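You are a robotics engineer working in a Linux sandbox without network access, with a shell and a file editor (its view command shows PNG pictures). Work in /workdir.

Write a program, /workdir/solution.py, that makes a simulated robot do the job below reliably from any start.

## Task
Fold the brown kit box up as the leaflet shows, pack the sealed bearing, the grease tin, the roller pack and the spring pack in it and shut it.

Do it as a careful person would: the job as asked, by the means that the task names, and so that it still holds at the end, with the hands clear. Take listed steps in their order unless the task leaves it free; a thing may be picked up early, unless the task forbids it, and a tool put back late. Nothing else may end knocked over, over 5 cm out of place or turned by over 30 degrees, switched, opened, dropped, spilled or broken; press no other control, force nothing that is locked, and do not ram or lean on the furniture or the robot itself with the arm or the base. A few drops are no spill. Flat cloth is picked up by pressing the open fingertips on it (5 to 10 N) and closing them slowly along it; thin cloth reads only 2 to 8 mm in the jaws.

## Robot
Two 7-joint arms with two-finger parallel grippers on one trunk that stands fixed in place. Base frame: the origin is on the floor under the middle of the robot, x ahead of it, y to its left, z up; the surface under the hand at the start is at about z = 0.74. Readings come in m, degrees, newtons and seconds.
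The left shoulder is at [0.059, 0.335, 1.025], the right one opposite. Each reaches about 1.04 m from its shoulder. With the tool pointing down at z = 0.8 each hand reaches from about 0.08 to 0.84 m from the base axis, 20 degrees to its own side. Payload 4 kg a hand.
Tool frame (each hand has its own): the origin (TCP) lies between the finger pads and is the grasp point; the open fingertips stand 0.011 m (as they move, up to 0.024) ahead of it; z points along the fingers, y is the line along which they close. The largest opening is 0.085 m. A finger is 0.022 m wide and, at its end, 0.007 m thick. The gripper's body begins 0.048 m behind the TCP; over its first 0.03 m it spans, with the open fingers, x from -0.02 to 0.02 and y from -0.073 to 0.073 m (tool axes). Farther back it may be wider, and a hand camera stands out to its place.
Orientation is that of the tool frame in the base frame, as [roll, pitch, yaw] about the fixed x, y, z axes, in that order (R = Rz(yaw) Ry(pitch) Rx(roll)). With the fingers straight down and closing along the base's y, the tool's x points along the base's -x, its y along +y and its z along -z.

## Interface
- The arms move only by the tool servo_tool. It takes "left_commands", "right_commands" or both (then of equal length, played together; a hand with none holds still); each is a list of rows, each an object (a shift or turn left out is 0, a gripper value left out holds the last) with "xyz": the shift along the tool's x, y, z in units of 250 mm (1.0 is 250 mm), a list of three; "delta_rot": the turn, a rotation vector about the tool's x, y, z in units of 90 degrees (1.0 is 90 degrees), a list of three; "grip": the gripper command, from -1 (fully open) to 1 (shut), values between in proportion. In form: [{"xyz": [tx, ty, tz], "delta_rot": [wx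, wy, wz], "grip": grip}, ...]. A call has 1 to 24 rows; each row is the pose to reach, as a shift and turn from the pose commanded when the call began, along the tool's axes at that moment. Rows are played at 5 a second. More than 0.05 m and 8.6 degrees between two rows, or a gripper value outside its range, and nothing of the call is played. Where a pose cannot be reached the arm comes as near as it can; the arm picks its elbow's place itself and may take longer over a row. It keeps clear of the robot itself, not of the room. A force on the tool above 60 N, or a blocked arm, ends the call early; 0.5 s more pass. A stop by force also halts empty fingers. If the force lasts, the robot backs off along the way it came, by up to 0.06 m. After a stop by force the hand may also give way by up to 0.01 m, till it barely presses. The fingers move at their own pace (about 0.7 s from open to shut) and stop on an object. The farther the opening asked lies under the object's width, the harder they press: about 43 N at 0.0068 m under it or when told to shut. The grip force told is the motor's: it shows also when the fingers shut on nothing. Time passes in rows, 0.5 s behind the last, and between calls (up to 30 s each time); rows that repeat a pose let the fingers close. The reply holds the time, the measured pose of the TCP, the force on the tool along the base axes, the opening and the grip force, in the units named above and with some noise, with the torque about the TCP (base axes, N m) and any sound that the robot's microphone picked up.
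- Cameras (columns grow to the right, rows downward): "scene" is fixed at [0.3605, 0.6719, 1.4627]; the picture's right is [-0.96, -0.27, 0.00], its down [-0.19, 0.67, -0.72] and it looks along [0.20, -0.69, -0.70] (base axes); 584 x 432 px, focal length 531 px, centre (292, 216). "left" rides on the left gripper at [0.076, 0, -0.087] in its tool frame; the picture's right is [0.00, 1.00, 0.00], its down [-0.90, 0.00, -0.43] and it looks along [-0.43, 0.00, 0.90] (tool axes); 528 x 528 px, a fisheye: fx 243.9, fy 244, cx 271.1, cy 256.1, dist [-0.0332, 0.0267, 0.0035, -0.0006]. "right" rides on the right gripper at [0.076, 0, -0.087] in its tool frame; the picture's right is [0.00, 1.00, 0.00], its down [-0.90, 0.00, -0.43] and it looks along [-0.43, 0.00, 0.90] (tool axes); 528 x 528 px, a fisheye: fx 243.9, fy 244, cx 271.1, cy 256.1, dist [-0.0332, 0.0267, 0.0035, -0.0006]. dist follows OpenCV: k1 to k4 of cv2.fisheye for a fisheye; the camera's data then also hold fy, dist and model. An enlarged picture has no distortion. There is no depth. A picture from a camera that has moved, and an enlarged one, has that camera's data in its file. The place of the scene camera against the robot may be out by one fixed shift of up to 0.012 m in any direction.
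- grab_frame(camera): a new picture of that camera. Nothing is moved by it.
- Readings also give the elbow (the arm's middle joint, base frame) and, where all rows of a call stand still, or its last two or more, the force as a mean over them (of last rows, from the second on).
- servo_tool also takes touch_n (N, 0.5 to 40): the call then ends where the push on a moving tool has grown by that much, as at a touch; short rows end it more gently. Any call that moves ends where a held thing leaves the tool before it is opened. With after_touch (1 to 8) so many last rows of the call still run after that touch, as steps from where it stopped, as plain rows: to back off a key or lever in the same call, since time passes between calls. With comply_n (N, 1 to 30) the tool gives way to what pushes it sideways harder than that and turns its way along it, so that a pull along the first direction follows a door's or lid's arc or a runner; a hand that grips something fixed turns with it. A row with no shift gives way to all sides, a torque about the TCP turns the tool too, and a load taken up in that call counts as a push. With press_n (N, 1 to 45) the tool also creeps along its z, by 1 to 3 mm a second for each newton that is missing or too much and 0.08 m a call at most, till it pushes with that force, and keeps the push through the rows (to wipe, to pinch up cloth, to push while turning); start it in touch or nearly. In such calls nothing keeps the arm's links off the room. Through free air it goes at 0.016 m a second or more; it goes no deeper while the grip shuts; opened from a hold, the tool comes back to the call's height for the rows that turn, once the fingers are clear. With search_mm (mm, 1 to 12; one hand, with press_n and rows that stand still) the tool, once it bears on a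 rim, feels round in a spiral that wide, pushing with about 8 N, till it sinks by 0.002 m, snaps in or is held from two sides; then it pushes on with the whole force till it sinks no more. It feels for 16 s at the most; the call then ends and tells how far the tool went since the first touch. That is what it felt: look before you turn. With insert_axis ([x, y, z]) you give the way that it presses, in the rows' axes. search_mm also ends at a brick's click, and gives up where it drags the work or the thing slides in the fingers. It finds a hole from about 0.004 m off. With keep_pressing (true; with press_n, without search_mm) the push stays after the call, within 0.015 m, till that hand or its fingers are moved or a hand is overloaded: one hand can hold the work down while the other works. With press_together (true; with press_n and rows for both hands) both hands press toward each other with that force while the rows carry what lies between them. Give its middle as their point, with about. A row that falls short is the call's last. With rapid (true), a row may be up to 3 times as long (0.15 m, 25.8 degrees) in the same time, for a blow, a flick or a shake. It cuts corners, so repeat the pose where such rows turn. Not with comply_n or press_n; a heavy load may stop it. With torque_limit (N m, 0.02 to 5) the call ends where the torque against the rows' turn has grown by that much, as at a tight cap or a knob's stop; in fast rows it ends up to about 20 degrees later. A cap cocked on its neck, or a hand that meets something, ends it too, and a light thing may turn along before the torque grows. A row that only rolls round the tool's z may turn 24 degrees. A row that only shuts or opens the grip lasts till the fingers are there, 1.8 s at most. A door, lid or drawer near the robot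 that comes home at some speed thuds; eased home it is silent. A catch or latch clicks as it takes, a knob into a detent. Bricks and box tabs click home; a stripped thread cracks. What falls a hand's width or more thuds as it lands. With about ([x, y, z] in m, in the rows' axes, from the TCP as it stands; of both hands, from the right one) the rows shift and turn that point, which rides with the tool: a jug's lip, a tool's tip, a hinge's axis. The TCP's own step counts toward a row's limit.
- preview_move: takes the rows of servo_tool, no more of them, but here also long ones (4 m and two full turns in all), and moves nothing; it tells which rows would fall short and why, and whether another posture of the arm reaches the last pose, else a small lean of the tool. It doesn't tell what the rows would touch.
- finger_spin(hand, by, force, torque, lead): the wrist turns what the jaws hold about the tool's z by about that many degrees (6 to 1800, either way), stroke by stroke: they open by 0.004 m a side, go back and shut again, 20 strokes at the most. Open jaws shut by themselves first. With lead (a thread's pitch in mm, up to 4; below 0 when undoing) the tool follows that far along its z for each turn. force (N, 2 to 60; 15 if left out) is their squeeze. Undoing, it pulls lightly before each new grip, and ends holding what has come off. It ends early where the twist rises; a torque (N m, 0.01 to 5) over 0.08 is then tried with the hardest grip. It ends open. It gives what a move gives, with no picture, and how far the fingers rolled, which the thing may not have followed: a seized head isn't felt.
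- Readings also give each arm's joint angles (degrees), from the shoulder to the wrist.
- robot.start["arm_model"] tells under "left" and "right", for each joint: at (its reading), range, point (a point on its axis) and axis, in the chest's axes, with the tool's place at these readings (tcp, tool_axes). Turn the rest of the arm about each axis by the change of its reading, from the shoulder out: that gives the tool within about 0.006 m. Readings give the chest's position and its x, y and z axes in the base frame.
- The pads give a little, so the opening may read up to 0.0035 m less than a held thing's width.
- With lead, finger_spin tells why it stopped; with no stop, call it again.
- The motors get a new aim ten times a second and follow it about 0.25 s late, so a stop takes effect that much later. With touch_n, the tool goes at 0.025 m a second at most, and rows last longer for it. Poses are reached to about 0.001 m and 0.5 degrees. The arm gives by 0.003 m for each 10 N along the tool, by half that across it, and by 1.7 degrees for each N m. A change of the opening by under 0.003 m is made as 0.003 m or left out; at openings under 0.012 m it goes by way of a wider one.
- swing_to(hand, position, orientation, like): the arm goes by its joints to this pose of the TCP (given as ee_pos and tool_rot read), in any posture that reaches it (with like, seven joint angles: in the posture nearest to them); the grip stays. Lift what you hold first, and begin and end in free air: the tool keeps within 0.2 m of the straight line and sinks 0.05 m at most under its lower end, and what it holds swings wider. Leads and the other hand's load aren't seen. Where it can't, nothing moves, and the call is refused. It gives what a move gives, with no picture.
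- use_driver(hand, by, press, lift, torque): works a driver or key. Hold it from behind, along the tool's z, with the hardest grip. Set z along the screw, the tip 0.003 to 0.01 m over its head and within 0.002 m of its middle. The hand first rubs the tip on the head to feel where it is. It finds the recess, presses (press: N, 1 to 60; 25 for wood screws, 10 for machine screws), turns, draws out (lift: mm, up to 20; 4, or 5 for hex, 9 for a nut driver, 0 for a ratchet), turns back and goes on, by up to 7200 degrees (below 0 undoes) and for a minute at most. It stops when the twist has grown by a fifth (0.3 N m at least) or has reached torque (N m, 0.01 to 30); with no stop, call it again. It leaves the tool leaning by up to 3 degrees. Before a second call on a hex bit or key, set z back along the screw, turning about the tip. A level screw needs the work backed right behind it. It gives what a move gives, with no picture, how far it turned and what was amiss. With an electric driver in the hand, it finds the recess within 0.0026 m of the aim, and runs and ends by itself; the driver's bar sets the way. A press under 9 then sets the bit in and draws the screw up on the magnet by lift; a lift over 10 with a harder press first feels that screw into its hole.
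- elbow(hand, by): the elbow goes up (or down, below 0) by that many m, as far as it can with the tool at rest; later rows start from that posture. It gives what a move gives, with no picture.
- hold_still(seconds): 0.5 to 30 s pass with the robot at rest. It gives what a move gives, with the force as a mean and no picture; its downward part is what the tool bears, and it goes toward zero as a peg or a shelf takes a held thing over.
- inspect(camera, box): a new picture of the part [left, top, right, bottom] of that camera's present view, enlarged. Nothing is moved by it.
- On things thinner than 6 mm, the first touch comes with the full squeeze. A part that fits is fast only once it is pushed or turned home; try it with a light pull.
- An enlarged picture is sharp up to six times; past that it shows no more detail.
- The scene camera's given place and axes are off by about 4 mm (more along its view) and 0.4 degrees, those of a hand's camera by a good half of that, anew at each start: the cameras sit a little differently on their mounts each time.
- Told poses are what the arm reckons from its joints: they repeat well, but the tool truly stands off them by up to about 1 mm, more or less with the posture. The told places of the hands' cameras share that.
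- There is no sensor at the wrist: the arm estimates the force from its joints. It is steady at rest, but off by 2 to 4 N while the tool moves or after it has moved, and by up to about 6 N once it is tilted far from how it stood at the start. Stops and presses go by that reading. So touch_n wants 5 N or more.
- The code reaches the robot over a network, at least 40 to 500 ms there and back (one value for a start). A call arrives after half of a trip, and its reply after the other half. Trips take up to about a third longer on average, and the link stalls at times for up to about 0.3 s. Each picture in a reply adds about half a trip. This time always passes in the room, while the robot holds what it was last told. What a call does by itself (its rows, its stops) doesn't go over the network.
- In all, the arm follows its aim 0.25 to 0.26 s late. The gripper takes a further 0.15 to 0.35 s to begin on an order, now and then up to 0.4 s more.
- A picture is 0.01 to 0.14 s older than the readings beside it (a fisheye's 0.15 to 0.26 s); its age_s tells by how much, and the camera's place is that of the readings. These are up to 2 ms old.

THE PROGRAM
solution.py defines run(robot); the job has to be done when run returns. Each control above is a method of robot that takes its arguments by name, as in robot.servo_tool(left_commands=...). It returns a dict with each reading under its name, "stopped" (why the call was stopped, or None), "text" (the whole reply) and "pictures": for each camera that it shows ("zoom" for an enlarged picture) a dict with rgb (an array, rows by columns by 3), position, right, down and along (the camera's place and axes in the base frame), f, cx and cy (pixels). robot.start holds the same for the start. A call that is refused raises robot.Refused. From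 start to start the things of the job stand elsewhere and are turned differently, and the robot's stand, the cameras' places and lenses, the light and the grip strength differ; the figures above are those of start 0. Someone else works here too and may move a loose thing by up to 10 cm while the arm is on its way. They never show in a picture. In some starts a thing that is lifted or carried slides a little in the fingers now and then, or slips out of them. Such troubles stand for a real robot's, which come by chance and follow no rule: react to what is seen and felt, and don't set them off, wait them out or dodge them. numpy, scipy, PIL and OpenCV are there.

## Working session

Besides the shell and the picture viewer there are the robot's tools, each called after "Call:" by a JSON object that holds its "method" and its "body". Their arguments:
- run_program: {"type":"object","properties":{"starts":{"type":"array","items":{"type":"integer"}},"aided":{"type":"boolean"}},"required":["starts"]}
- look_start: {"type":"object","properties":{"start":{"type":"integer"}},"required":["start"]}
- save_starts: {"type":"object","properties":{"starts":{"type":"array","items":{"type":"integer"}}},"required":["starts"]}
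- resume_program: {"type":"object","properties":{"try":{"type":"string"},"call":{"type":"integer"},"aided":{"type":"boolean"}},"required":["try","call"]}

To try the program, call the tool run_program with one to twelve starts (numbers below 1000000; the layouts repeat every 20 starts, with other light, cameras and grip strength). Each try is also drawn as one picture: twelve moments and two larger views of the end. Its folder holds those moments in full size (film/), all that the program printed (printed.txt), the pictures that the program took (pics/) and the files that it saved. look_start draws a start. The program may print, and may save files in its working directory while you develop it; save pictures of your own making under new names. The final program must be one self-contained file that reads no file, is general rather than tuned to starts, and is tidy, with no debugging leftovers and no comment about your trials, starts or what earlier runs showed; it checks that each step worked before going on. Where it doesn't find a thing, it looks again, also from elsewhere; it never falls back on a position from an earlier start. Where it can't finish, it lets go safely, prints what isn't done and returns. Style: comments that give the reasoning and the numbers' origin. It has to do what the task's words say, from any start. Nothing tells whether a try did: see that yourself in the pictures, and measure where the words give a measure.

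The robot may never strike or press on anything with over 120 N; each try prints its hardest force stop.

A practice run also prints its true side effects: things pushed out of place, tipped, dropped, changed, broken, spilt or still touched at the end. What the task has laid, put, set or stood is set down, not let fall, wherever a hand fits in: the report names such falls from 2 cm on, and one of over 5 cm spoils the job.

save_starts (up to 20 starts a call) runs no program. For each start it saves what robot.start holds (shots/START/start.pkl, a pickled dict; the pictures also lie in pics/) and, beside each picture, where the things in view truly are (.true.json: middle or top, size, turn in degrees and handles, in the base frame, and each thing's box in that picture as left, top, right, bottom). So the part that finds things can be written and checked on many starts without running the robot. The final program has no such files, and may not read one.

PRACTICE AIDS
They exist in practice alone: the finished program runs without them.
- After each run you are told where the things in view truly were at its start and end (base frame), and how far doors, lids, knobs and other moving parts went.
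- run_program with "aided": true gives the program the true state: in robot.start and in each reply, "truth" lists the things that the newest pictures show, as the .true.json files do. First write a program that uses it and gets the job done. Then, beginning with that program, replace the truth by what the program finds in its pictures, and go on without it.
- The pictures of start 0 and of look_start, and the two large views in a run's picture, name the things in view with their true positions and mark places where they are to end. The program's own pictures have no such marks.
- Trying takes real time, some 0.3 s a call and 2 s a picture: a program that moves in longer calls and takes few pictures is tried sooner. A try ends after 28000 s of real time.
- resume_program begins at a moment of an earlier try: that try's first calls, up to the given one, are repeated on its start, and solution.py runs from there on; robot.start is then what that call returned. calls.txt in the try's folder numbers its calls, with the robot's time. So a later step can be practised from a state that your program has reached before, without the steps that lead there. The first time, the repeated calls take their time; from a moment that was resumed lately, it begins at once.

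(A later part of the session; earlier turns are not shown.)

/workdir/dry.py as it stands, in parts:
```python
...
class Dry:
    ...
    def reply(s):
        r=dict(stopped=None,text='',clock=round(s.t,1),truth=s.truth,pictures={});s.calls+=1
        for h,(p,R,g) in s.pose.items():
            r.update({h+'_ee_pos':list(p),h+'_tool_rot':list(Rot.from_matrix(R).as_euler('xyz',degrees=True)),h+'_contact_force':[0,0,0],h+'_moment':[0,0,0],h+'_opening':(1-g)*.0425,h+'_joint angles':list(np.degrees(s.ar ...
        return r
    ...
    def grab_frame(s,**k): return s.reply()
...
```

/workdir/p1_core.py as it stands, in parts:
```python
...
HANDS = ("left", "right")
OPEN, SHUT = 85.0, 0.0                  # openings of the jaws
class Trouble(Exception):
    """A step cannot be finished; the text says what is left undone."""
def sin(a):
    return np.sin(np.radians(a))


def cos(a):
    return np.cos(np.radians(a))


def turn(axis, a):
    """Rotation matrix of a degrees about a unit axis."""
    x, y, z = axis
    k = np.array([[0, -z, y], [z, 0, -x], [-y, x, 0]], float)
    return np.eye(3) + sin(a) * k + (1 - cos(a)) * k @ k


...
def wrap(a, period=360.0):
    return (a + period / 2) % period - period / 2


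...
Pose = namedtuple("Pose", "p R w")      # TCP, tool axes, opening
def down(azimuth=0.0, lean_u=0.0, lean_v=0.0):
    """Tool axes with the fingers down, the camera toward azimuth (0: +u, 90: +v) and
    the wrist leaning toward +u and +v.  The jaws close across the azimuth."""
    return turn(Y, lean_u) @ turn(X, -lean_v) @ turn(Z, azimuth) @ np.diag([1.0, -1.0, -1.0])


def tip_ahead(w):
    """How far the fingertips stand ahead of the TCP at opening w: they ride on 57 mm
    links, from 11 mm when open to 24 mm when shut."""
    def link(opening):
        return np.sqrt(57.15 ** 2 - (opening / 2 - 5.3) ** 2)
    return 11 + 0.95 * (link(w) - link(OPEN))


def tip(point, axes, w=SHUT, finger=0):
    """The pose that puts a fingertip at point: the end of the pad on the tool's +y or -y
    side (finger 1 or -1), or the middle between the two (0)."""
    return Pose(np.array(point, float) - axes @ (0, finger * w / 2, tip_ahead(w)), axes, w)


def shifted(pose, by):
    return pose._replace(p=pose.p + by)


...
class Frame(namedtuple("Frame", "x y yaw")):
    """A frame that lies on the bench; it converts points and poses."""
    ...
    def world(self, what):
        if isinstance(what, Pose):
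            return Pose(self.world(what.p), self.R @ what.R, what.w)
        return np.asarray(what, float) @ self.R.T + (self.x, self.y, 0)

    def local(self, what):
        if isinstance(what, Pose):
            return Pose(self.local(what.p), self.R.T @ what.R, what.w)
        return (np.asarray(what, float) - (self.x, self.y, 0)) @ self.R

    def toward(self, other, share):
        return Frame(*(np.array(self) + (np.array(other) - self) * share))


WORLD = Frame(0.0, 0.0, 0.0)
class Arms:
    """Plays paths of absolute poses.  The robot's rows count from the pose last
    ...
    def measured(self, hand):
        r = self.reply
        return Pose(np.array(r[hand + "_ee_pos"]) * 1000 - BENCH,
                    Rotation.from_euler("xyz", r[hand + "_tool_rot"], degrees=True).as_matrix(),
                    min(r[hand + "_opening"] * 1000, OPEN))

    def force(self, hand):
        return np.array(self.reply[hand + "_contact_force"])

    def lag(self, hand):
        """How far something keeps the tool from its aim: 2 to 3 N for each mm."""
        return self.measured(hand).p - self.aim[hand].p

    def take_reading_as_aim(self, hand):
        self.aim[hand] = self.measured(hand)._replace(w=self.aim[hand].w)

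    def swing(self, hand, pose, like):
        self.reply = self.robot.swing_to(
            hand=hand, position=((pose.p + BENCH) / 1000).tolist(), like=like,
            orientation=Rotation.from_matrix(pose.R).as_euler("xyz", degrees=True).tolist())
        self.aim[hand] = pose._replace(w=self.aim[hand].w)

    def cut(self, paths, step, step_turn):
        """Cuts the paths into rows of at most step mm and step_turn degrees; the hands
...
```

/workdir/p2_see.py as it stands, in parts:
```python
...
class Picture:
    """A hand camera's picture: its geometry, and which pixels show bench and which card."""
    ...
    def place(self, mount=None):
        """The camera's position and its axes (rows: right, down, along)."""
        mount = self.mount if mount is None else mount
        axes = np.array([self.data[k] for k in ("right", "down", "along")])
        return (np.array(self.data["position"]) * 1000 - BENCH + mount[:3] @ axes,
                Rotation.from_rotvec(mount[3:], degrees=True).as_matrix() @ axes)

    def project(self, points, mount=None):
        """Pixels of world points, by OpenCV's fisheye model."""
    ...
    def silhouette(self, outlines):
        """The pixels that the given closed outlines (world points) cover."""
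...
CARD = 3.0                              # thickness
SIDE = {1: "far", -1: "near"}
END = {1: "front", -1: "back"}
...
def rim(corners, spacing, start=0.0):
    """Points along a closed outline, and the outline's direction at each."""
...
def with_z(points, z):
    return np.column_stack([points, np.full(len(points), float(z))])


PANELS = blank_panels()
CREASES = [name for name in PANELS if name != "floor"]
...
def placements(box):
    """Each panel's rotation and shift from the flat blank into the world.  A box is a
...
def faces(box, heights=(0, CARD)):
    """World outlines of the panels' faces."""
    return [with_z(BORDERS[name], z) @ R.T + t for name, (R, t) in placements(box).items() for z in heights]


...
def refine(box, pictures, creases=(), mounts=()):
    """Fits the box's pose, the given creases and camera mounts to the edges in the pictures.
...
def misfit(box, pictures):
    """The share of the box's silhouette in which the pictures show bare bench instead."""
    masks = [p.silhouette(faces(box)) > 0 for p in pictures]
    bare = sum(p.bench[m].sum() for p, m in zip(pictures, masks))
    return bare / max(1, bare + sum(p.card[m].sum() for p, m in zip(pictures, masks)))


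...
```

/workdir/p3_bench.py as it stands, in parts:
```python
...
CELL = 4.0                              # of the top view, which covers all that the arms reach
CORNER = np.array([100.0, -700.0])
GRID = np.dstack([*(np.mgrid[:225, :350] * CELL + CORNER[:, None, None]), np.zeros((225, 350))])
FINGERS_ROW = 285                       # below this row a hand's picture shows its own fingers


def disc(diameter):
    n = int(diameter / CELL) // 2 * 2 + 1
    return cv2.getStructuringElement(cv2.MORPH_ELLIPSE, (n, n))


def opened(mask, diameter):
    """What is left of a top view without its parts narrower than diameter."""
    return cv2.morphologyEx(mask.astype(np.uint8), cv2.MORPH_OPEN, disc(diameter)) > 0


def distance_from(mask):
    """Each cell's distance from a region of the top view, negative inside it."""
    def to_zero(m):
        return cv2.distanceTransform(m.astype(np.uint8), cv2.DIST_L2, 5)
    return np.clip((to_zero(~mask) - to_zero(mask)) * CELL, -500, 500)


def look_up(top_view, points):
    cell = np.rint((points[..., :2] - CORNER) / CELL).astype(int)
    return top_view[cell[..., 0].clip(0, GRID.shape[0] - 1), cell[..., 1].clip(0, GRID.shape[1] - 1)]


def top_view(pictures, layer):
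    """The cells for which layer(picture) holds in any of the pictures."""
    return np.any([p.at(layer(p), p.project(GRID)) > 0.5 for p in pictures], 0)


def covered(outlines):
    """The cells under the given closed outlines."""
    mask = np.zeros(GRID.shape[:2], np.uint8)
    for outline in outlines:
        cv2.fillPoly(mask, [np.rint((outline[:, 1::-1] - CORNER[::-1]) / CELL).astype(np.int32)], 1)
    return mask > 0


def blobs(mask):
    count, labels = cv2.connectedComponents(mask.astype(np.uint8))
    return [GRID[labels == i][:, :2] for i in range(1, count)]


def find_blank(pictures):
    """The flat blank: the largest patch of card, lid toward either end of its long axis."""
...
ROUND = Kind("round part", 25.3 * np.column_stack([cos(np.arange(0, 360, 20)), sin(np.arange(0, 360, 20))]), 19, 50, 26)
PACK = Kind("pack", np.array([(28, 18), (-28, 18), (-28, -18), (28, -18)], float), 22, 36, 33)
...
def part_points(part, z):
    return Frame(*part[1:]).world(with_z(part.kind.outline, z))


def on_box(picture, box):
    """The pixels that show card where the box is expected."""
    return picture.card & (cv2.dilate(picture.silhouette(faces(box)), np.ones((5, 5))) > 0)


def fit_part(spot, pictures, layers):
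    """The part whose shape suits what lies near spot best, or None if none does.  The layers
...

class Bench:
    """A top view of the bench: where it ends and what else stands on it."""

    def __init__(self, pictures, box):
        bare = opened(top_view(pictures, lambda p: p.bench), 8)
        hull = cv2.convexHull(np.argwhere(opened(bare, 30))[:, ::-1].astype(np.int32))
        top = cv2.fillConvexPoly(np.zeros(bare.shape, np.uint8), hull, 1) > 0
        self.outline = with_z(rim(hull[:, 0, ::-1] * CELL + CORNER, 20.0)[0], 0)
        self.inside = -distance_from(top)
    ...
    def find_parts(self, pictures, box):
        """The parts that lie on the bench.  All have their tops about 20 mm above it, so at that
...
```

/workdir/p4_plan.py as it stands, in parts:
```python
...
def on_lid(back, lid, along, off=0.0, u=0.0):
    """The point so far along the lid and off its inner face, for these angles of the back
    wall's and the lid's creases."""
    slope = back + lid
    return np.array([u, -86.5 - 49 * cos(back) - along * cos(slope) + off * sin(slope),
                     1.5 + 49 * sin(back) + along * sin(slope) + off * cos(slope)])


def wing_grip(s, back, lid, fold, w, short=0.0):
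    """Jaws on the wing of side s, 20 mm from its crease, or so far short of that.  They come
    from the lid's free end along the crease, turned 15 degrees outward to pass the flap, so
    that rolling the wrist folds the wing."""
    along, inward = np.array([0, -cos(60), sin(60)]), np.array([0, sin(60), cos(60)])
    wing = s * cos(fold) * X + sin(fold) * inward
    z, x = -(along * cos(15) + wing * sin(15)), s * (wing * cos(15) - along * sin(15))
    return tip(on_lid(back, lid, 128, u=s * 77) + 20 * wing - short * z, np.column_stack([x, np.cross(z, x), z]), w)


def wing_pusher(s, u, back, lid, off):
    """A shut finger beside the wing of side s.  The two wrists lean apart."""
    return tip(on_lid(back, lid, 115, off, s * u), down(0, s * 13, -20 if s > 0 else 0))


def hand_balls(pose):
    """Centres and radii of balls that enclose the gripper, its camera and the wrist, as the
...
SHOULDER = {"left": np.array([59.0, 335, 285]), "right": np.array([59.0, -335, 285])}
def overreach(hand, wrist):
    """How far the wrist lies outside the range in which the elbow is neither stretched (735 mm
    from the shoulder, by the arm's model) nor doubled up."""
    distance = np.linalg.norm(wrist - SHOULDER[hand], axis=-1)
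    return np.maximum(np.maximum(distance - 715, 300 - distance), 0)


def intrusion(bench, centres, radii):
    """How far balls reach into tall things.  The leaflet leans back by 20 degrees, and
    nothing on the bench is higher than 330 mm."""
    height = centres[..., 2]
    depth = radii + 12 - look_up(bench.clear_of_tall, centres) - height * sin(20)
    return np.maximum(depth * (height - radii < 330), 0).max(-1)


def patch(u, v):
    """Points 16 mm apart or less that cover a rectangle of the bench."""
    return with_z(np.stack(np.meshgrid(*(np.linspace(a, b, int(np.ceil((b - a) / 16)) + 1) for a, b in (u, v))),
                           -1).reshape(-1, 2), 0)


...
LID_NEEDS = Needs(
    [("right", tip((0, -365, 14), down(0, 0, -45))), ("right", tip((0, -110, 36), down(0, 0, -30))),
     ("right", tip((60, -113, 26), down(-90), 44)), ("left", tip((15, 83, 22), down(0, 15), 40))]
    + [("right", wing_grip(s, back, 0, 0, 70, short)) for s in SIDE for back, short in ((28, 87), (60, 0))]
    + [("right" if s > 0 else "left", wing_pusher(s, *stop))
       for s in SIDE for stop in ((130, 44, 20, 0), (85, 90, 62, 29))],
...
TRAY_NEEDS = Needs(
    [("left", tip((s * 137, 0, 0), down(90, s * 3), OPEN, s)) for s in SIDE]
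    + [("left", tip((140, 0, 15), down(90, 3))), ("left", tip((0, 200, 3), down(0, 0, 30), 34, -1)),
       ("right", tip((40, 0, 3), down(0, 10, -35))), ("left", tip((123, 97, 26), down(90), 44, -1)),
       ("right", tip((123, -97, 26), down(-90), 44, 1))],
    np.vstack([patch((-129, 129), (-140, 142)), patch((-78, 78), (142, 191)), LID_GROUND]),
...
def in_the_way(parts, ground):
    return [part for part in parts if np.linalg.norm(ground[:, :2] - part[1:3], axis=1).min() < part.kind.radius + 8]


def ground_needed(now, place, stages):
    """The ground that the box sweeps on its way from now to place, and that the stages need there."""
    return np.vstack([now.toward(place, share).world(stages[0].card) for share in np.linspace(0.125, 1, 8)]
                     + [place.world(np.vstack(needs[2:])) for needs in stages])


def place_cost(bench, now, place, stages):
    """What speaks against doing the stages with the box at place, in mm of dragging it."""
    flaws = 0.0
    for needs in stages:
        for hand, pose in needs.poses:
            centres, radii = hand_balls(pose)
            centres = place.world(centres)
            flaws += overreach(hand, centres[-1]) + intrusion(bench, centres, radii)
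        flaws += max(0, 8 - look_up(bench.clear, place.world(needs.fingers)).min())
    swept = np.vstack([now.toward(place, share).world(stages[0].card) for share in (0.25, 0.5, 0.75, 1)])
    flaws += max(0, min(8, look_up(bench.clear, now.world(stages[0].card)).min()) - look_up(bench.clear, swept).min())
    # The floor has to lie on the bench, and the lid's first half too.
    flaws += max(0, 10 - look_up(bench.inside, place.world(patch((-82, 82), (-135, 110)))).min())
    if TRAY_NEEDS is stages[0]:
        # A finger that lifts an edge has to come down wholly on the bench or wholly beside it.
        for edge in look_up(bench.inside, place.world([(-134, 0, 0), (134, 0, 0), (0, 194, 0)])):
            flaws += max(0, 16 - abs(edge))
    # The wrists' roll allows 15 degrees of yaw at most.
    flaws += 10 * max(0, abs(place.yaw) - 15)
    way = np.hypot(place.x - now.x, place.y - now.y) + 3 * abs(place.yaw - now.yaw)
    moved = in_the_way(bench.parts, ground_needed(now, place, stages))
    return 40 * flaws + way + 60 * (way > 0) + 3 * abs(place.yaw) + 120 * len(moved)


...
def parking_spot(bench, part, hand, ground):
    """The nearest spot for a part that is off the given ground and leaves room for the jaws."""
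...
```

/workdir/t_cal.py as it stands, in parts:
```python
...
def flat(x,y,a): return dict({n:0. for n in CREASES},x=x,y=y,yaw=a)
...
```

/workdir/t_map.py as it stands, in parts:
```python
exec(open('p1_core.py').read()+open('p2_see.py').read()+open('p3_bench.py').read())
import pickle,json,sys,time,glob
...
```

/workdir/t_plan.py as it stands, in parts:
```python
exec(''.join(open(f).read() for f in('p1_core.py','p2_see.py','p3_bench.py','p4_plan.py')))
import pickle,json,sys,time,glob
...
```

```bash
cd /workdir && python3 - <<'E'
s=open('p4_plan.py').read()
s=s.replace("turned 15 degrees outward","turned 6 degrees outward").replace("cos(15)","cos(6)").replace("sin(15)","sin(6)")
s=s.replace("300 - distance","280 - distance").replace("nor doubled up.","nor doubled up (245 mm).")
s=s.replace("nothing on the bench is higher than 330 mm","nothing on the bench is higher than its 270 mm").replace("< 330","< 280")
s=s.replace('''    for needs in stages:
        for hand, pose in needs.poses:
            centres, radii = hand_balls(pose)
            centres = place.world(centres)
            flaws += overreach(hand, centres[-1]) + intrusion(bench, centres, radii)
        flaws += max(0, 8 - look_up(bench.clear, place.world(needs.fingers)).min())
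''','''    for needs, weight in zip(stages, (1, 0.2)):     # the box can be moved again for a later stage
        for hand, pose in needs.poses:
            centres, radii = hand_balls(pose)
            centres = place.world(centres)
            flaws += weight * (overreach(hand, centres[-1]) + intrusion(bench, centres, radii))
        flaws += weight * max(0, 8 - look_up(bench.clear, place.world(needs.fingers)).min())
''')
open('p4_plan.py','w').write(s)
E
OMP_NUM_THREADS=1 python3 t_plan.py 1 7 9 13 18 17 4 8
```

```text
1 n=5 [585. -47. -13.] -> [517.  -3.  -1.] cost 299 park 1 t 3.0
7 n=4 [456.  94. -27.] -> [460. 140.   0.] cost 307 park 1 t 2.2
9 n=5 [439.  61. -31.] -> [431.  81.   0.] cost 296 park 1 t 2.4
13 n=4 [450. 113. -41.] -> [502. 161. -11.] cost 374 park 1 t 2.6
18 n=4 [408.  46. -26.] -> [414.  52.   2.] cost 275 park 1 t 1.4
17 n=2 [627. -31.  13.] -> [547.  33.   1.] cost 210 park 0 t 2.5
4 n=4 [532. 189.  -0.] -> [464. 180.   0.] cost 249 park 1 t 1.1
8 n=4 [586. 168. -13.] -> [554. 108. -13.] cost 286 park 1 t 0.9
```

```bash
cd /workdir && python3 - <<'E'
s=open('p3_bench.py').read()
s=s.replace('''FINGERS_ROW = 285                       # below this row a hand's picture shows its own fingers
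''','''OWN_HAND = np.array([(171, 285), (371, 285), (528, 460), (528, 528), (0, 528), (0, 470)], np.int32)    # in its picture
''')
i=s.index('class Bench:')
s=s[:i]+'''def find_parts(pictures, box, outline):
    """The parts on the bench or in the box.  All have their tops about 20 mm high, so at that
    height they show in the same place from every side; leads are too thin to fill 36 mm."""
    raised = [face for face in faces(box) if face[:, 2].max() > 15]
    layers = []
    for picture in pictures:
        layer = np.where(picture.bench | on_box(picture, box), -1, 1) * picture.silhouette([outline])
        if raised:                      # card that stands up may hide a part
            layer[picture.card & (picture.silhouette(raised) > 0)] = 0
        layers.append(cv2.fillPoly(layer.astype(np.float32), [OWN_HAND], 0))
    votes = np.array([p.at(layer, p.project(GRID + 20 * Z)) for p, layer in zip(pictures, layers)])
    solid = (votes.max(0) > 0.5) & (votes.min(0) > -0.5)
    filled = cv2.filter2D(solid.astype(np.float32), -1, disc(36) / disc(36).sum())
    parts = []
    for cells in blobs((filled > 0.6) & covered([outline])):
        # Parts that lie close together make one blob, so they are taken off it one by one.
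        while 0 < len(cells) * CELL ** 2 < 9000:
            spot = cells[np.argmax(look_up(cv2.blur(filled, (5, 5)), cells))]
            part = fit_part(spot, pictures, layers, parts)
            if part and all(np.hypot(part.x - other.x, part.y - other.y) > 30 for other in parts):
                parts.append(part)
            cells = cells[np.linalg.norm(cells - spot, axis=1) > 42]
    return parts


class Bench:
    """A top view of the bench: where it ends, and how far each cell is from what stands on it."""

    def __init__(self, pictures, box):
        bare = opened(top_view(pictures, lambda p: p.bench), 8)
        hull = cv2.convexHull(np.argwhere(opened(bare, 30)).astype(np.int32))[:, 0]
        self.outline = with_z(rim(hull * CELL + CORNER, 20.0)[0], 0)
        self.inside = -distance_from(covered([self.outline]))
        taken = (self.inside > 0) & ~bare & ~top_view(pictures, lambda p: on_box(p, box))
        taken &= distance_from(covered(faces(box))) > 10
        # Whatever is broad may be tall, like the leaflet; leads and the like lie flat.
        self.clear_of_tall = distance_from(opened(taken, 80))
        found = [part for part in find_parts(pictures, box, self.outline)
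                 if look_up(self.clear_of_tall, np.array(part[1:3])) > 0]
        # The kit has two of each kind; anything else of their size lies farther off.
        found.sort(key=lambda part: np.hypot(part.x - box["x"], part.y - box["y"]))
        self.parts = [part for kind in (PACK, ROUND) for part in [p for p in found if p.kind is kind][:2]]
        taken &= (self.inside > 8) & (distance_from(covered([part_points(part, 0) for part in self.parts])) > 18)
        self.clear = np.minimum(distance_from(taken), self.clear_of_tall)
'''
s=s.replace("part = fit_part(spot, pictures, layers, parts)","part = fit_part(spot, pictures, layers)")
open('p3_bench.py','w').write(s)
s=open('p4_plan.py').read()
s+='''

def solid_points(box, parts):
    """Points on the card and on the parts, for a hand to keep clear of."""
    points = [part_points(part, part.kind.height) for part in parts]
    for name, (R, t) in placements(box).items():
        corners = PANELS[name].outline
        points.append((patch(*zip(corners.min(0), corners.max(0))) + CARD / 2 * Z) @ R.T + t)
    points = np.vstack(points)
    return points[points[:, 2] > 8]


def clearance(centres, radii, points):
    return (np.linalg.norm(centres[:, None] - points, axis=2) - radii[:, None]).min(initial=100.0)


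GRIP_HEIGHT = 5.0                       # of the fingertips above a part's underside


def best_grip(bench, box, part):
    """The hand, and the frame at the part, in which upright jaws have most room round it."""
    points = solid_points(box, [other for other in bench.parts if np.hypot(other.x - part.x, other.y - part.y) > 25])
    azimuths = range(-180, 180, 15) if part.kind is ROUND else wrap(part.yaw + np.array([0, 180]))

    def cost(hand, frame):
        centres, radii = hand_balls(frame.world(tip((0, 0, GRIP_HEIGHT), down(), part.kind.width + 16)))
        # The wrist's roll ends about where the camera faces the arm's own shoulder.
        outward = np.degrees(np.arctan2(*(np.array(part[1:3]) - SHOULDER[hand][:2])[::-1]))
        flaws = (overreach(hand, centres[-1]) + intrusion(bench, centres, radii)
                 + max(0, abs(frame.yaw - outward) - 135) + max(0, 8 - clearance(centres, radii, points)))
        return 40 * flaws + 0.2 * abs(frame.yaw) + abs(part.y - SHOULDER[hand][1])

    return min(((hand, Frame(part.x, part.y, float(a))) for hand in HANDS for a in azimuths), key=lambda c: cost(*c))


def carrying_height(box, part, start, end):
    """The lowest height of the fingertips at which hand and part pass over the box."""
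    points = solid_points(box, [])
    for height in range(40, 250, 15):
        centres, radii = hand_balls(tip((0, 0, height), down(), part.kind.width))
        centres = np.vstack([centres, with_z(rim(part.kind.outline, 12.0)[0], height - GRIP_HEIGHT)])
        radii = np.pad(radii, (0, len(centres) - len(radii)))
        # The points lie 16 mm apart, so the card between them may be 4 mm nearer.
        if all(clearance(start.toward(end, share).world(centres), radii, points) > 16
               for share in np.linspace(0, 1, 40)):
            break
    return height
'''
open('p4_plan.py','w').write(s)
E
cat > p5_job.py <<'E'


# ------------------------------------------------------------------ the job

class Missed(Exception):
    """A hand did not meet what it expected; it backs out, looks and tries again."""


class Worker:
    """Looking, holding and carrying: what the steps of the job have in common."""

    def __init__(self, robot):
        self.robot, self.arms = robot, Arms(robot)
        self.mounts = {hand: np.zeros(6) for hand in HANDS}
        self.box = self.bench = self.place = None
        self.stages = []                # the needs of the stages that are still to come
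        self.loaded = None              # the hand that carries a part

    @property
    def frame(self):
        return Frame(self.box["x"], self.box["y"], self.box["yaw"])

    def move(self, **how):
        return self.arms.move(self.frame, **how)

    def pose(self, hand):
        return self.frame.local(self.arms.aim[hand])

    def jaws(self, hand, w):
        """Sets the jaws, waits for them (up to 1.1 s in all) and returns their reading."""
        self.arms.move(WORLD, **{hand: [self.arms.aim[hand]._replace(w=w)]}, settle=4)
        return self.arms.measured(hand).w

    def lower(self, hand, *path):
        """Goes where there should be room, gently enough to stop if there is none."""
        if not self.move(**{hand: path}, touch=10):
            raise Missed

    def free_height(self):
        """Where fingertips pass over all of the box."""
        return max(110.0, max(face[:, 2].max() for face in faces(self.box)) + 35)

    def rise(self, height):
        aims = self.arms.aim
        lifts = {hand: height - (aim.p + aim.R[:, 2] * tip_ahead(aim.w))[2] for hand, aim in aims.items()}
        if max(lifts.values()) > 1:
            self.arms.move(WORLD, **{hand: [shifted(aims[hand], lift * Z)] for hand, lift in lifts.items() if lift > 1})

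    # ---- looking

    def pictures(self, hands=HANDS):
        for hand in hands:
            if np.linalg.norm(self.arms.lag(hand)) > 2:     # in free air, so the aim was not reached
                self.arms.take_reading_as_aim(hand)
        return [Picture(self.robot.grab_frame(camera=hand)["pictures"][hand], self.mounts[hand]) for hand in hands]

    def view_from(self, x, y, z, azimuth=0.0, lean=0.0):
        """Pictures with the two hands at mirrored places over the bench."""
        self.arms.move(WORLD, settle=2, **{hand: [Pose(np.array([x, s * y, z], float), down(s * azimuth, lean), OPEN)]
                                           for hand, s in zip(HANDS, (1, -1))})
        return self.pictures()

    def views(self):
        """Ever more pictures of the whole bench; leaning by 25 degrees, a camera looks straight down."""
        self.rise(230)
        pictures = self.view_from(480, 240, 270)
        for place in ((380, 200, 300, 0, -25), (520, 380, 320, 0, -25), (330, 330, 280, 0, -10), (520, 130, 320, 0, -25)):
            pictures = pictures + self.view_from(*place)
            yield pictures

    def find_box(self):
        """Finds the flat blank, whose known outline then tells how the cameras sit on their mounts."""
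        for hand, s in (("right", -1), ("left", 1)):
            # This posture, elbow up and the wrist's roll mid-way, serves the whole job.
            self.arms.swing(hand, Pose(np.array([380.0, s * 200, 300]), down(0, -25), OPEN),
                            [-s * 15, 10, 0, 115, 0, 35, -s * 15])
        for pictures in self.views():
            box = find_blank(pictures)
            if box:
                pictures = pictures + self.view_from(480, 130, 200, 90) + self.view_from(490, 135, 180)
                box, support = refine(box, pictures, mounts=list(self.mounts.values()))
                if support > 500 and misfit(box, pictures) < 0.03:
                    self.box = box
                    return
        raise Trouble("the kit box was not found")

    def survey(self):
        """Finds the box, the four parts and all else on the bench anew."""
        for pictures in self.views():
            box = track(self.box, pictures)
            if box:
                self.box, self.bench = box, Bench(pictures, box)
                if len(self.bench.parts) == 4:
                    return
        if not box or not self.bench.parts:
            raise Trouble("the box and its parts were not found again")

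    def look(self, *moved):
        """Takes the hands off and finds the box, and the angles of the creases that were worked."""
        height = self.free_height()
        self.rise(height)
        self.move(settle=2, **{hand: [tip((-60, v, max(175, height + 20)), down(), OPEN)]
                               for hand, v in zip(HANDS, (130, -150))})
        box = track(self.box, self.pictures(), moved)
        if not box:
            box = next(filter(None, (track(self.box, pictures, moved) for pictures in self.views())), None)
        if not box:
            raise Trouble("the box is not as expected")
        self.box = box

    def insist(self, undone, step, done, creases=(), tries=4):
        """Repeats a step until what is seen and felt afterwards shows that it is done."""
        for _ in range(tries):
            if self.stages and self.off_place() > 35:
                self.arrange()
            if done():
                return
            try:
                step()
            except Missed:
                self.let_go()
            self.look(*creases)
        if not done():
            raise Trouble(undone)

    # ---- holding

    def press(self, hand, spot, axes, force):
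        """Holds the card down with a shut finger, so that the finger feels force (box axes)."""
        # The finger's end measures 22 by 14 mm; when it leans, a corner touches first.
        height = CARD + 11 * abs(axes[2, 0]) + 7 * abs(axes[2, 1])
        self.move(**{hand: [tip((*spot, 100), axes), tip((*spot, 65), axes)]})
        self.lower(hand, tip((*spot, height + 6), axes))
        self.jaws(hand, SHUT)
        tare = self.arms.force(hand)
        self.move(**{hand: [tip((*spot, height - force[2] / 4), axes)]}, step=5, settle=2)
        for _ in range(2):
            excess = self.frame.R.T @ (self.arms.force(hand) - tare) - force
            self.move(**{hand: [shifted(self.pose(hand), np.clip(excess / 1.8, -4, 4))]}, step=5, settle=2)
        if (self.arms.force(hand) - tare)[2] < force[2] / 2:
            raise Missed

    def let_go(self):
        """Sets down what is carried, and opens jaws that hold something."""
        if self.loaded:
            aim = self.arms.aim[self.loaded]
            self.arms.move(WORLD, **{self.loaded: [shifted(aim, (15 - aim.p[2]) * Z)]}, touch=7)
            self.loaded = None
        for hand in HANDS:
            w = self.arms.measured(hand).w
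            if w > self.arms.aim[hand].w + 1.5:
                self.jaws(hand, min(w + 14, OPEN))

    # ---- carrying

    def carry(self, part, target, floor=0.0):
        """Takes a part to the frame target.  False if it was not there or slipped on the way."""
        self.rise(230)
        hand, grip = best_grip(self.bench, self.box, part)
        other, s = ("right", -1) if hand == "left" else ("left", 1)
        self.arms.move(WORLD, **{other: [Pose(np.array([430.0, s * 380, 290]), down(), OPEN)]})
        open_w, shut_w = part.kind.width + 16, part.kind.width - 10

        def at(height, w):
            return tip((0, 0, height), down(), w)

        def travel(start, end, height, w, **how):
            # By shares, as the hand may have to turn the long way round.
            return self.arms.move(WORLD, **how, **{hand: [start.toward(end, share).world(at(height, w))
                                                          for share in (0.25, 0.5, 0.75, 1)]})

        height = max(150, self.free_height())
        aim = self.arms.aim[hand]
        travel(Frame(*aim.p[:2], np.degrees(np.arctan2(aim.R[1, 0], aim.R[0, 0]))), grip, 230, open_w)
        self.arms.move(grip, **{hand: [at(height, open_w)]}, settle=2)
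        near = [seen for seen in find_parts(self.pictures([hand]), self.box, self.bench.outline)
                if seen.kind is part.kind and np.hypot(seen.x - part.x, seen.y - part.y) < 15]
        if not near:
            return False
        turned = wrap(near[0].yaw - part.yaw, 180) if part.kind is PACK else 0
        grip = Frame(near[0].x, near[0].y, grip.yaw + turned)
        base = CARD * (abs(self.frame.local((part.x, part.y, 0))).max() < 80)
        self.arms.move(grip, **{hand: [at(height, open_w), at(60 if base else 45, open_w)]})
        if (not self.arms.move(grip, **{hand: [at(base + GRIP_HEIGHT, open_w)]}, touch=8)
                or abs(self.jaws(hand, shut_w) - part.kind.width) > 5):
            self.jaws(hand, open_w)
            return False
        self.loaded = hand
        height = carrying_height(self.box, part, grip, target)
        kept = (self.arms.move(grip, **{hand: [at(height, shut_w)]}, step=20, carrying=True)
                and travel(grip, target, height, shut_w, step=25, carrying=True)
                and self.arms.measured(hand).w > shut_w + 3)
        if kept:
            self.arms.move(target, **{hand: [at(floor + GRIP_HEIGHT - 2, shut_w)]}, touch=7, carrying=True)
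        self.loaded = None
        self.jaws(hand, part.kind.width + 9)
        return kept

    # ---- making room

    def off_place(self):
        """How far the box lies from where it should; a degree moves its ends by 4 mm."""
        now = self.frame
        return np.hypot(now.x - self.place.x, now.y - self.place.y) + 4 * abs(now.yaw - self.place.yaw)

    def drag(self):
        """Slides the box to its place under two fingertips, one on the floor and one on the lid."""
        start = self.frame
        u = next((u for u in (-40, 0) if look_up(self.bench.inside, start.world((u, -155, 0))) > 25), 40)
        spots = {"left": (-20, 35), "right": (u, -155)}
        self.move(**{hand: [tip((*spot, 110), down())] for hand, spot in spots.items()})
        for hand, spot in spots.items():
            self.press(hand, spot, down(), (0, 0, 9))
        held = {hand: self.pose(hand) for hand in HANDS}
        self.arms.move(WORLD, step=12, step_turn=3, **{
            hand: [start.toward(self.place, share).world(pose) for share in np.linspace(0.1, 1, 10)]
            for hand, pose in held.items()})
        self.box.update(self.place._asdict())

    def arrange(self):
        """Brings the box to where the hands have room and reach, moving parts aside first."""
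        for _ in range(10):
            self.survey()
            self.place = best_place(self.bench, self.frame, self.stages)
            ground = ground_needed(self.frame, self.place, self.stages)
            blocking = in_the_way(self.bench.parts, ground)
            if blocking:
                part = blocking[0]
                hand, grip = best_grip(self.bench, self.box, part)
                spot = parking_spot(self.bench, part, hand, np.vstack([ground, *faces(self.box)]))
                self.carry(part, Frame(spot[0], spot[1], grip.yaw))
                continue
            for _ in range(3):
                if self.off_place() < 8:
                    break
                try:
                    self.drag()
                except Missed:
                    pass
                self.look()
            else:
                continue
            return self.look()
        raise Trouble("no room was found to work on the box")
E
cat > p6_steps.py <<'E'


def jaws_between(inner, outer):
    """Jaws that close along v, with the ends of their pads at these two places (v, z)."""
    dv, dz = np.subtract(outer, inner)
    return tip((0, *outer), down(0, 0, np.degrees(np.arctan2(-dz, dv))), min(np.hypot(dv, dz), OPEN), -1)


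# Packs along the back and round parts along the front, 10 mm clear of where the wings and
# the flap come down and with room for a finger between the two rows.
SLOTS = [(PACK, 34, -38), (PACK, -34, -38), (ROUND, 33, 22), (ROUND, -33, 22)]


class Job(Worker):
    """The leaflet's steps.  A crease is elastic up to 9 degrees and keeps 0.56 of what it is bent
    beyond that, so most panels have to be bent well past where they are to stay."""

    def __init__(self, robot):
        super().__init__(robot)
        self.pinched = set()            # the panels whose fold the jaws have felt
        self.seated = False

    def run(self):
        self.find_box()
        self.stages = [TRAY_NEEDS, LID_NEEDS]
        self.arrange()
        for s in (-1, 1):
            side = SIDE[s] + " side"
            self.insist(f"the {side} is not up", lambda: self.fold_side(s), lambda: self.box[side] > 62, [side], 6)
        for e in (1, -1):
            for s in (-1, 1):
                ear = f"{SIDE[s]} {END[e]} ear"
                self.insist(f"the {ear} is not in", lambda: self.fold_ear(s, e), lambda: self.box[ear] > 70, [ear])
        front = ["front wall", "inner wall"]
        self.insist("the front wall is not up", self.raise_front, lambda: self.box["front wall"] > 35, front, 6)
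        self.insist("the inner wall is not rolled in", self.roll_front, lambda: "inner wall" in self.pinched, front)
        self.insist("the tabs are not in their slots", self.seat_tabs, lambda: self.seated)
        self.stages = [LID_NEEDS]
        self.arrange()
        lid = ["back wall", "lid"]
        self.insist("the back wall is not raised", self.raise_lid, lambda: self.box["back wall"] > 15, lid)
        self.stages = []
        for s in (1, -1):
            wing = SIDE[s] + " wing"
            self.insist(f"the {wing} is not folded", lambda: self.fold_wing(s), lambda: self.box[wing] > 35, lid + [wing])
        self.insist("the flap is not folded", self.fold_flap, lambda: self.box["flap"] > 35, lid + ["flap"])
        self.pack()
        self.look()
        self.insist("the lid is not bent", self.bend_lid, lambda: self.box["lid"] > 10, lid)
        self.insist("the wings are not in", self.tuck_wings, lambda: self.lid_gap() < 40, lid + ["far wing", "near wing"])
        self.insist("the flap is not in", self.tuck_flap, lambda: self.lid_gap() < 16, lid + ["flap"])
        self.insist("the lid is not shut", self.press_lid, lambda: self.lid_gap() < 3, lid)
        self.rise(230)

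    def lid_gap(self):
        """By how many degrees the lid stands open."""
        return 180 - self.box["back wall"] - self.box["lid"]

    # ---- the tray

    def fold_side(self, s):
        """Lifts a side's edge with a rubber pad, or, once it stands high enough, bends it over."""
        name, holder, axes = SIDE[s] + " side", down(0, -s * 10, -35), down(90, s * 3)
        start, w = self.box[name], OPEN if self.box[name] < 25 else SHUT

        def finger(out, z):
            return tip((s * (81.5 + out), 0, z), axes, w, s)

        self.move(left=[shifted(finger(55, 120), 120 * Y)], right=[tip((-s * 40, -70, 110), holder)])
        self.move(left=[finger(55, 70)], right=[tip((-s * 40, 0, 100), holder)])
        # The holding finger stands in line with the other's push, or the blank would turn.
        self.press("right", (-s * 40, 0), holder, (-s * 4, 0, 24))
        if w == OPEN:
            # The edge lies 48 mm from the crease; aiming 8 mm short of that gives the pad its grip.
            arc = [finger(r * cos(a), r * sin(a) - 1 - 2 * (a == 0)) for a, r in (
                (0, 39.5), (10, 40), (20, 40), (30, 40.5), (45, 41.5), (58, 42.5), (70, 43.5)) if a >= start - 8]
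            height = max(-2, 48 * sin(start) - 7)
            self.lower("left", finger(55.5, max(height, 6)))
            self.move(left=[finger(55.5, height), arc[0]], step=5, settle=1)
            self.move(left=arc[1:], step=5)
            self.move(left=[finger(53, 43), finger(53, 70)], step=20)
            self.box[name] = 30.0
        else:
            def behind(a, r=37):        # the finger is 14 mm thick
                return finger(r * cos(a) + 7 + 1.5 * sin(a), 1.5 + r * sin(a) - 1.5 * cos(a))

            self.lower("left", finger(55.5, 15))
            # At about 147 degrees the ears would jam on the blank.
            self.move(left=[behind(35, 40), behind(55, 39), behind(70, 38), *map(behind, (90, 110, 128, 141))],
                      step=7, settle=1)
            self.move(left=[*map(behind, (128, 110, 90)), finger(24, 42), finger(24, 90)], step=15)
            self.box[name] = 70.0
        self.move(left=[shifted(finger(24, 120), 120 * Y)], right=[tip((-s * 40, -70, 110), holder)])

    def pinch_ear(self, hand, s, e):
        """Hooks an ear round with one finger and pinches it flat against its side."""
        name = f"{SIDE[s]} {END[e]} ear"

        def finger(inward, beyond, w=44, z=26):     # from the corner of the floor
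            return tip((s * (81.5 - inward), e * (83 + beyond), z), down(90 * e), w, -s * e)

        hook = [(27, 30)] if self.box[name] > 60 else [(-42, 14), (-25, 30), (-6, 40), (14, 36), (27, 20)]
        self.move(**{hand: [finger(*hook[0], z=100), finger(*hook[0], z=65)]})
        self.lower(hand, finger(*hook[0]))
        self.move(**{hand: [finger(*spot) for spot in hook[1:] + [(29, 0), (22, -18)]]}, step=10)
        self.move(**{hand: [finger(17, -21, 30), finger(12, -22, 19), finger(7.5, -22, 9)]}, step=4, settle=2)
        self.move(**{hand: [finger(22, -16, 40), finger(29, 2), finger(27, 22), finger(27, 22, z=100)]}, step=15)
        self.box[name] = 90.0

    def fold_ear(self, s, e):
        hand, other = HANDS[::e]
        holder = down(0, 0, -e * 20)
        self.move(**{hand: [tip((s * 80, e * 140, 130), down(90 * e), 44)], other: [tip((0, -e * 90, 130), holder)]})
        self.press(other, (0, -e * 50), holder, (0, 0, 20))
        self.pinch_ear(hand, s, e)
        self.move(**{hand: [tip((0, e * 150, 130), down(90 * e), 44)], other: [tip((0, -e * 60, 110), holder)]})

    def raise_front(self):
        """Lifts the front panels' free edge a little; once a finger fits under it, swings them up."""
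        R, t = placements(self.box)["inner wall"]
        edge = self.frame.local(R @ (0, 188, 0) + t)
        holder = down(0, 0, -25)

        def pad(v, z, lean=3, w=OPEN):
            return tip((0, v, z), down(0, 0, lean), w, -1)

        self.move(left=[pad(200, 120)], right=[tip((0, -30, 110), holder)])
        self.press("right", (0, -30), holder, (0, 3, 24))
        if edge[2] < 6:
            self.move(left=[pad(196, 35)])
            self.lower("left", pad(196, 6))
            self.move(left=[pad(196, -1), pad(180, -1.5)], step=5, settle=2)
            # Where the edge stopped the pad tells the preload that keeps it there.
            felt = 180 + (self.frame.R.T @ self.arms.lag("left"))[1] - 188.5
            self.move(left=[pad(v + felt, z) for v, z in ((180, 8), (178, 16), (174, 24), (168, 34))], step=5)
            self.move(left=[pad(v + felt, z) for v, z in ((174, 26), (180, 18), (184, 14), (192, 14), (200, 14))], step=4)
            self.box["front wall"] = 6.0
        else:
            self.move(left=[pad(202, 35, 30, 34)], settle=2)
            self.lower("left", pad(200, 12, 30, 34))
            self.move(left=[pad(198, 3.5, 30, 34), pad(181, 3.5, 30, 34)], step=8)
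            self.move(left=[pad(86.5 + 89 * cos(a), 1.5 + 89 * sin(a), lean, 34) for a, lean in (
                (10, 30), (20, 28), (35, 25), (50, 20), (70, 15), (88, 10))], step=8)
            # Against the ears the wall stops, and the next crease begins to bend.
            self.move(left=[pad(v, z, 5, 34) for v, z in ((72, 87), (60, 78), (54, 70))], step=6)
            self.move(left=[pad(v, z, 5, 34) for v, z in ((62, 80), (80, 88), (110, 86), (140, 78), (160, 74))], step=12)
            self.box.update({"front wall": 50.0, "wall top": 16.0, "inner wall": 6.0})
        self.move(left=[shifted(self.pose("left"), 60 * Z)], right=[tip((0, -35, 110), holder)])

    def roll_front(self):
        """Rolls the inner wall over the front ears and pinches it upright."""
        def hold(z, w):
            return tip((0, -84, z), down(-90), w)

        def finger(v, z):
            return tip((0, v, z), down(0, 0, 10))

        # The sides still lean out, which lifts the ears' tips into the roll.  Pressing the back
        # ears down stands both sides upright and holds the box as well.
        self.move(left=[finger(165, 135)], right=[hold(110, OPEN)])
        self.lower("right", hold(62, OPEN))
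        self.move(right=[hold(44, OPEN), hold(38, 78), hold(33, 72)], step=6, settle=2)
        self.lower("left", finger(165, 62))
        self.move(left=[finger(*spot) for spot in (
            (130, 76), (100, 84), (75, 84), (58, 72), (50, 56), (48, 44), (50, 34), (55, 26))], step=6)
        self.move(left=[finger(*spot) for spot in (
            (48, 46), (52, 60), (66, 74), (90, 82), (120, 82), (135, 82), (135, 125))], step=12)
        self.box.update({"front wall": 51.0, "wall top": 42.0, "inner wall": 27.0})
        # The outer finger backs the wall while the inner one follows the panel round.
        self.move(left=[jaws_between((130, 130), (165, 60)), jaws_between((115, 110), (145, 32))])
        for inner, outer in (((63, 106), 36), ((62, 80), 34), ((56, 68), 33), ((52, 56), 32), ((52, 45), 30),
                             ((55, 36), 27), ((61, 28), 24), ((68, 23), 21), ((75, 20), 19), ((81, 18), 18)):
            self.move(left=[jaws_between(inner, (87, outer))], step=8, settle=2)
        # The tabs now drag on the floor; a pinch near it brings them over their slots.
        self.move(left=[jaws_between((62, 18), (98, 18))], settle=3)
        for inner, outer in (((62, 9), (98, 9)), ((66, 9), (88, 9)), ((70, 10), (88, 9)), ((74, 11), (88, 9)),
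                             ((78, 11.5), (88, 10)), ((82, 11), (86, 10.5)), ((82, 7), (86, 7))):
            self.move(left=[jaws_between(inner, outer)], step=8, settle=2)
        if 6 < self.arms.measured("left").w < 12:       # two walls with the ears' gap between
            self.pinched.add("inner wall")
            self.box.update({"front wall": 90.0, "wall top": 80.0, "inner wall": 100.0, "far side": 90.0, "near side": 90.0})
        self.move(left=[jaws_between((68, 11), (98, 11)), jaws_between((55, 11), (108, 11))], step=8, settle=2)
        self.move(left=[shifted(self.pose("left"), 90 * Z)], right=[hold(37, OPEN), hold(70, OPEN)], step=15)

    def seat_tabs(self):
        """Presses on the wall's top until the tabs click into the floor."""
        self.arms.heard = ""
        self.move(left=[tip((0, 81, 100), down()), tip((0, 81, 66), down())], settle=3)
        tare = self.arms.force("left")[2]
        for z in range(54, 33, -4):
            self.move(left=[tip((0, 81, z), down())], step=4, settle=2)
            if self.arms.force("left")[2] - tare > 24:
                break
        top = z + self.arms.lag("left")[2]
        self.seated = "click" in self.arms.heard or 46 < top < 53
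        self.move(left=[tip((0, 81, 66), down())], step=8)
        self.box.update({"wall top": 90.0, "inner wall": 90.0})

    # ---- the lid

    def hold_wall(self, right):
        """The left hand grips the front wall, the wrist leaning out of the other's way."""
        def grip(z, w=40):
            return tip((15, 83, z), down(0, 15), w)

        self.move(left=[grip(120)], right=[right])
        self.move(left=[grip(65)])
        self.lower("left", grip(22))
        self.move(left=[grip(22, 8)], settle=1)
        if not 6 < self.jaws("left", SHUT) < 13:
            raise Missed

    def raise_lid(self):
        """Tips the tray so that a finger gets under the lid, and swings the back wall up by it."""
        self.hold_wall(tip((-40, -160, 130), down(-90), 44))
        for s in (-1, 1):               # holding them down has unbent the back ears, which would stop the wall
            self.pinch_ear("right", s, -1)
        self.move(right=[tip((0, -250, 130), down(-45), SHUT)])
        level, pivot, tilt = self.pose("left"), np.array([0, 88, 0]), turn(X, -9)

        def under(back, lean):
            return tip(on_lid(back, 0, 175, -9), down(0, 0, lean))

        self.move(left=[Pose(pivot + tilt @ (level.p - pivot), tilt @ level.R, SHUT)],
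                  right=[tip((0, -365, 110), down(0, 0, -45))])
        self.move(right=[tip((0, -360, 14), down(0, 0, -45)), tip((0, -310, 14), down(0, 0, -45))], step=25)
        self.move(left=[level], right=[under(12, -45)], step_turn=3, settle=1)
        self.move(right=[under(*stop) for stop in ((25, -45), (45, -40), (65, -30), (80, -25), (96, -20))], step=15, settle=1)
        self.move(right=[under(back, -30) for back in (80, 60, 45, 30, 20)] + [tip((0, -365, 85), down(0, 0, -30))], step=20)
        self.box.update({"back wall": 28.0, "lid": 0.0})
        self.let_go()

    def fold_wing(self, s):
        """Takes a wing between the jaws and turns it to 95 degrees: bent further, it would
        no longer press on the side wall, and only that keeps the lid shut."""
        name, rest = SIDE[s] + " wing", (self.box["back wall"], self.box["lid"])
        start = self.box[name]
        self.hold_wall(shifted(wing_grip(s, *rest, start, 70, 87), 60 * Z))
        self.move(right=[wing_grip(s, *rest, start, 70, 87)])
        self.lower("right", wing_grip(s, *rest, start, 70))
        self.move(right=[wing_grip(s, 60, 0, start, 30)], step=20)
        self.move(right=[wing_grip(s, 60, 0, start, SHUT)], settle=3)
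        if self.arms.measured("right").w > 1.5:
            self.move(right=[wing_grip(s, 60, 0, fold, SHUT) for fold in (45, 70, 95)], step_turn=5, settle=1)
            self.move(right=[wing_grip(s, 60, 0, 50, SHUT)], step_turn=5)
            self.box[name] = start = 50.0
        self.jaws("right", 40)
        self.move(right=[wing_grip(s, *rest, start, 50), wing_grip(s, *rest, start, 50, 87)])
        self.let_go()

    def fold_flap(self):
        """Takes the flap between the jaws and turns it to 105 degrees, lowering the lid meanwhile."""
        def grip(back, lid, fold, w=SHUT, out=15, slope=None):
            slope = back + lid + fold if slope is None else slope
            return tip(on_lid(back, lid, 163, u=-25) + out * np.array([0, -cos(slope), sin(slope)]),
                       down(0, 0, slope - 90), w)

        rest, start = (self.box["back wall"], self.box["lid"]), self.box["flap"]
        self.hold_wall(shifted(grip(*rest, start, OPEN, 90, 45 + start), 40 * Z))
        self.move(right=[grip(*rest, start, OPEN, 90, 45 + start)])
        self.lower("right", grip(*rest, start, OPEN, 15, 45 + start))
        self.move(right=[grip(55, 0, start, 30)], step=20)
        self.move(right=[grip(55, 0, start)], settle=3)
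        end = 55, 0, start
        if self.arms.measured("right").w > 1.5:
            self.move(right=[grip(back, 0, fold) for back, fold in ((50, 25), (42, 50), (36, 75), (30, 105))],
                      step_turn=5, settle=1)
            self.move(right=[grip(30, 0, 75), grip(30, 0, 52)], step_turn=5)
            end, self.box["flap"] = (30, 0, 52), 52.0
        self.jaws("right", 40)
        self.move(right=[grip(*end, 40, 90)])
        self.let_go()

    # ---- packing and shutting

    def pack(self):
        """Fills the slots; each round begins with a look at where all four parts now are."""
        for _ in range(12):
            self.survey()
            loose, empty = list(self.bench.parts), []
            for kind, u, v in SLOTS:
                slot = Frame(*self.frame.world((u, v, 0))[:2], self.frame.yaw)
                there = [part for part in loose if part.kind is kind and np.hypot(part.x - slot.x, part.y - slot.y) < 9]
                loose = [part for part in loose if not any(part is other for other in there)]
                if not there:
                    empty.append((kind, slot))
            if not empty:
                return
            choices = [(part, slot) for kind, slot in empty for part in loose if part.kind is kind]
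            if not choices:
                raise Trouble(f"a {empty[0][0].name} was not found")
            part, slot = min(choices, key=lambda c: (c[0].kind is ROUND, np.hypot(c[0].x - c[1].x, c[0].y - c[1].y)))
            self.carry(part, slot, CARD)
        raise Trouble("not all parts are packed")

    def bend_lid(self):
        """Pushes the lid from behind until the back wall stands and the lid's own crease bends."""
        axes, rest = down(0, 0, -45), (self.box["back wall"], self.box["lid"])

        def behind(back, lid, off=-9):
            return tip(on_lid(back, lid, 135, off), axes)

        self.move(right=[tip((0, -380, self.free_height()), axes)])
        self.move(right=[tip((0, -370, 80), axes), behind(*rest, -30)])
        self.move(right=[behind(*stop) for stop in ((45, 7), (65, 7), (88, 7), (90, 20), (90, 35), (90, 50))], step=15)
        self.move(right=[behind(*stop) for stop in ((80, 42), (60, 33), (40, 25), (25, 20))], step=20)
        self.move(right=[shifted(self.pose("right"), -70 * Y)])
        self.box.update({"back wall": 44.0, "lid": 20.0})

    def tuck_wings(self):
        """A finger on each side presses the wings in and leads the lid down by them."""
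        def both(*stops):
            return {"left": [wing_pusher(-1, *stop) for stop in stops], "right": [wing_pusher(1, *stop) for stop in stops]}

        rest = self.box["back wall"], self.box["lid"]
        start = both((130, *rest, 0))
        above = self.free_height() - on_lid(*rest, 115)[2]
        self.move(left=[shifted(start["left"][0], above * Z + 150 * Y)])
        self.move(**{hand: [shifted(path[0], above * Z), path[0]] for hand, path in start.items()})
        self.move(**both((112, *rest, 0), (112, 60, 20, 18), (112, 78, 20, 18), (100, 80, 20, 24), (91, 82, 20, 28),
                         (85.5, 84, 20, 29), *((85.5, 90, lid, 29) for lid in (30, 42, 52, 62))), step=8, settle=1)
        self.move(**both((100, 90, 62, 29)), step=8)
        self.box.update({"back wall": 87.0, "lid": 66.0, "far wing": 87.0, "near wing": 87.0})
        self.rise(self.free_height())
        self.move(left=[shifted(self.pose("left"), 150 * Y)])

    def back_up(self, left):
        """A finger of the right hand stands behind the back wall, so that the box cannot slide away."""
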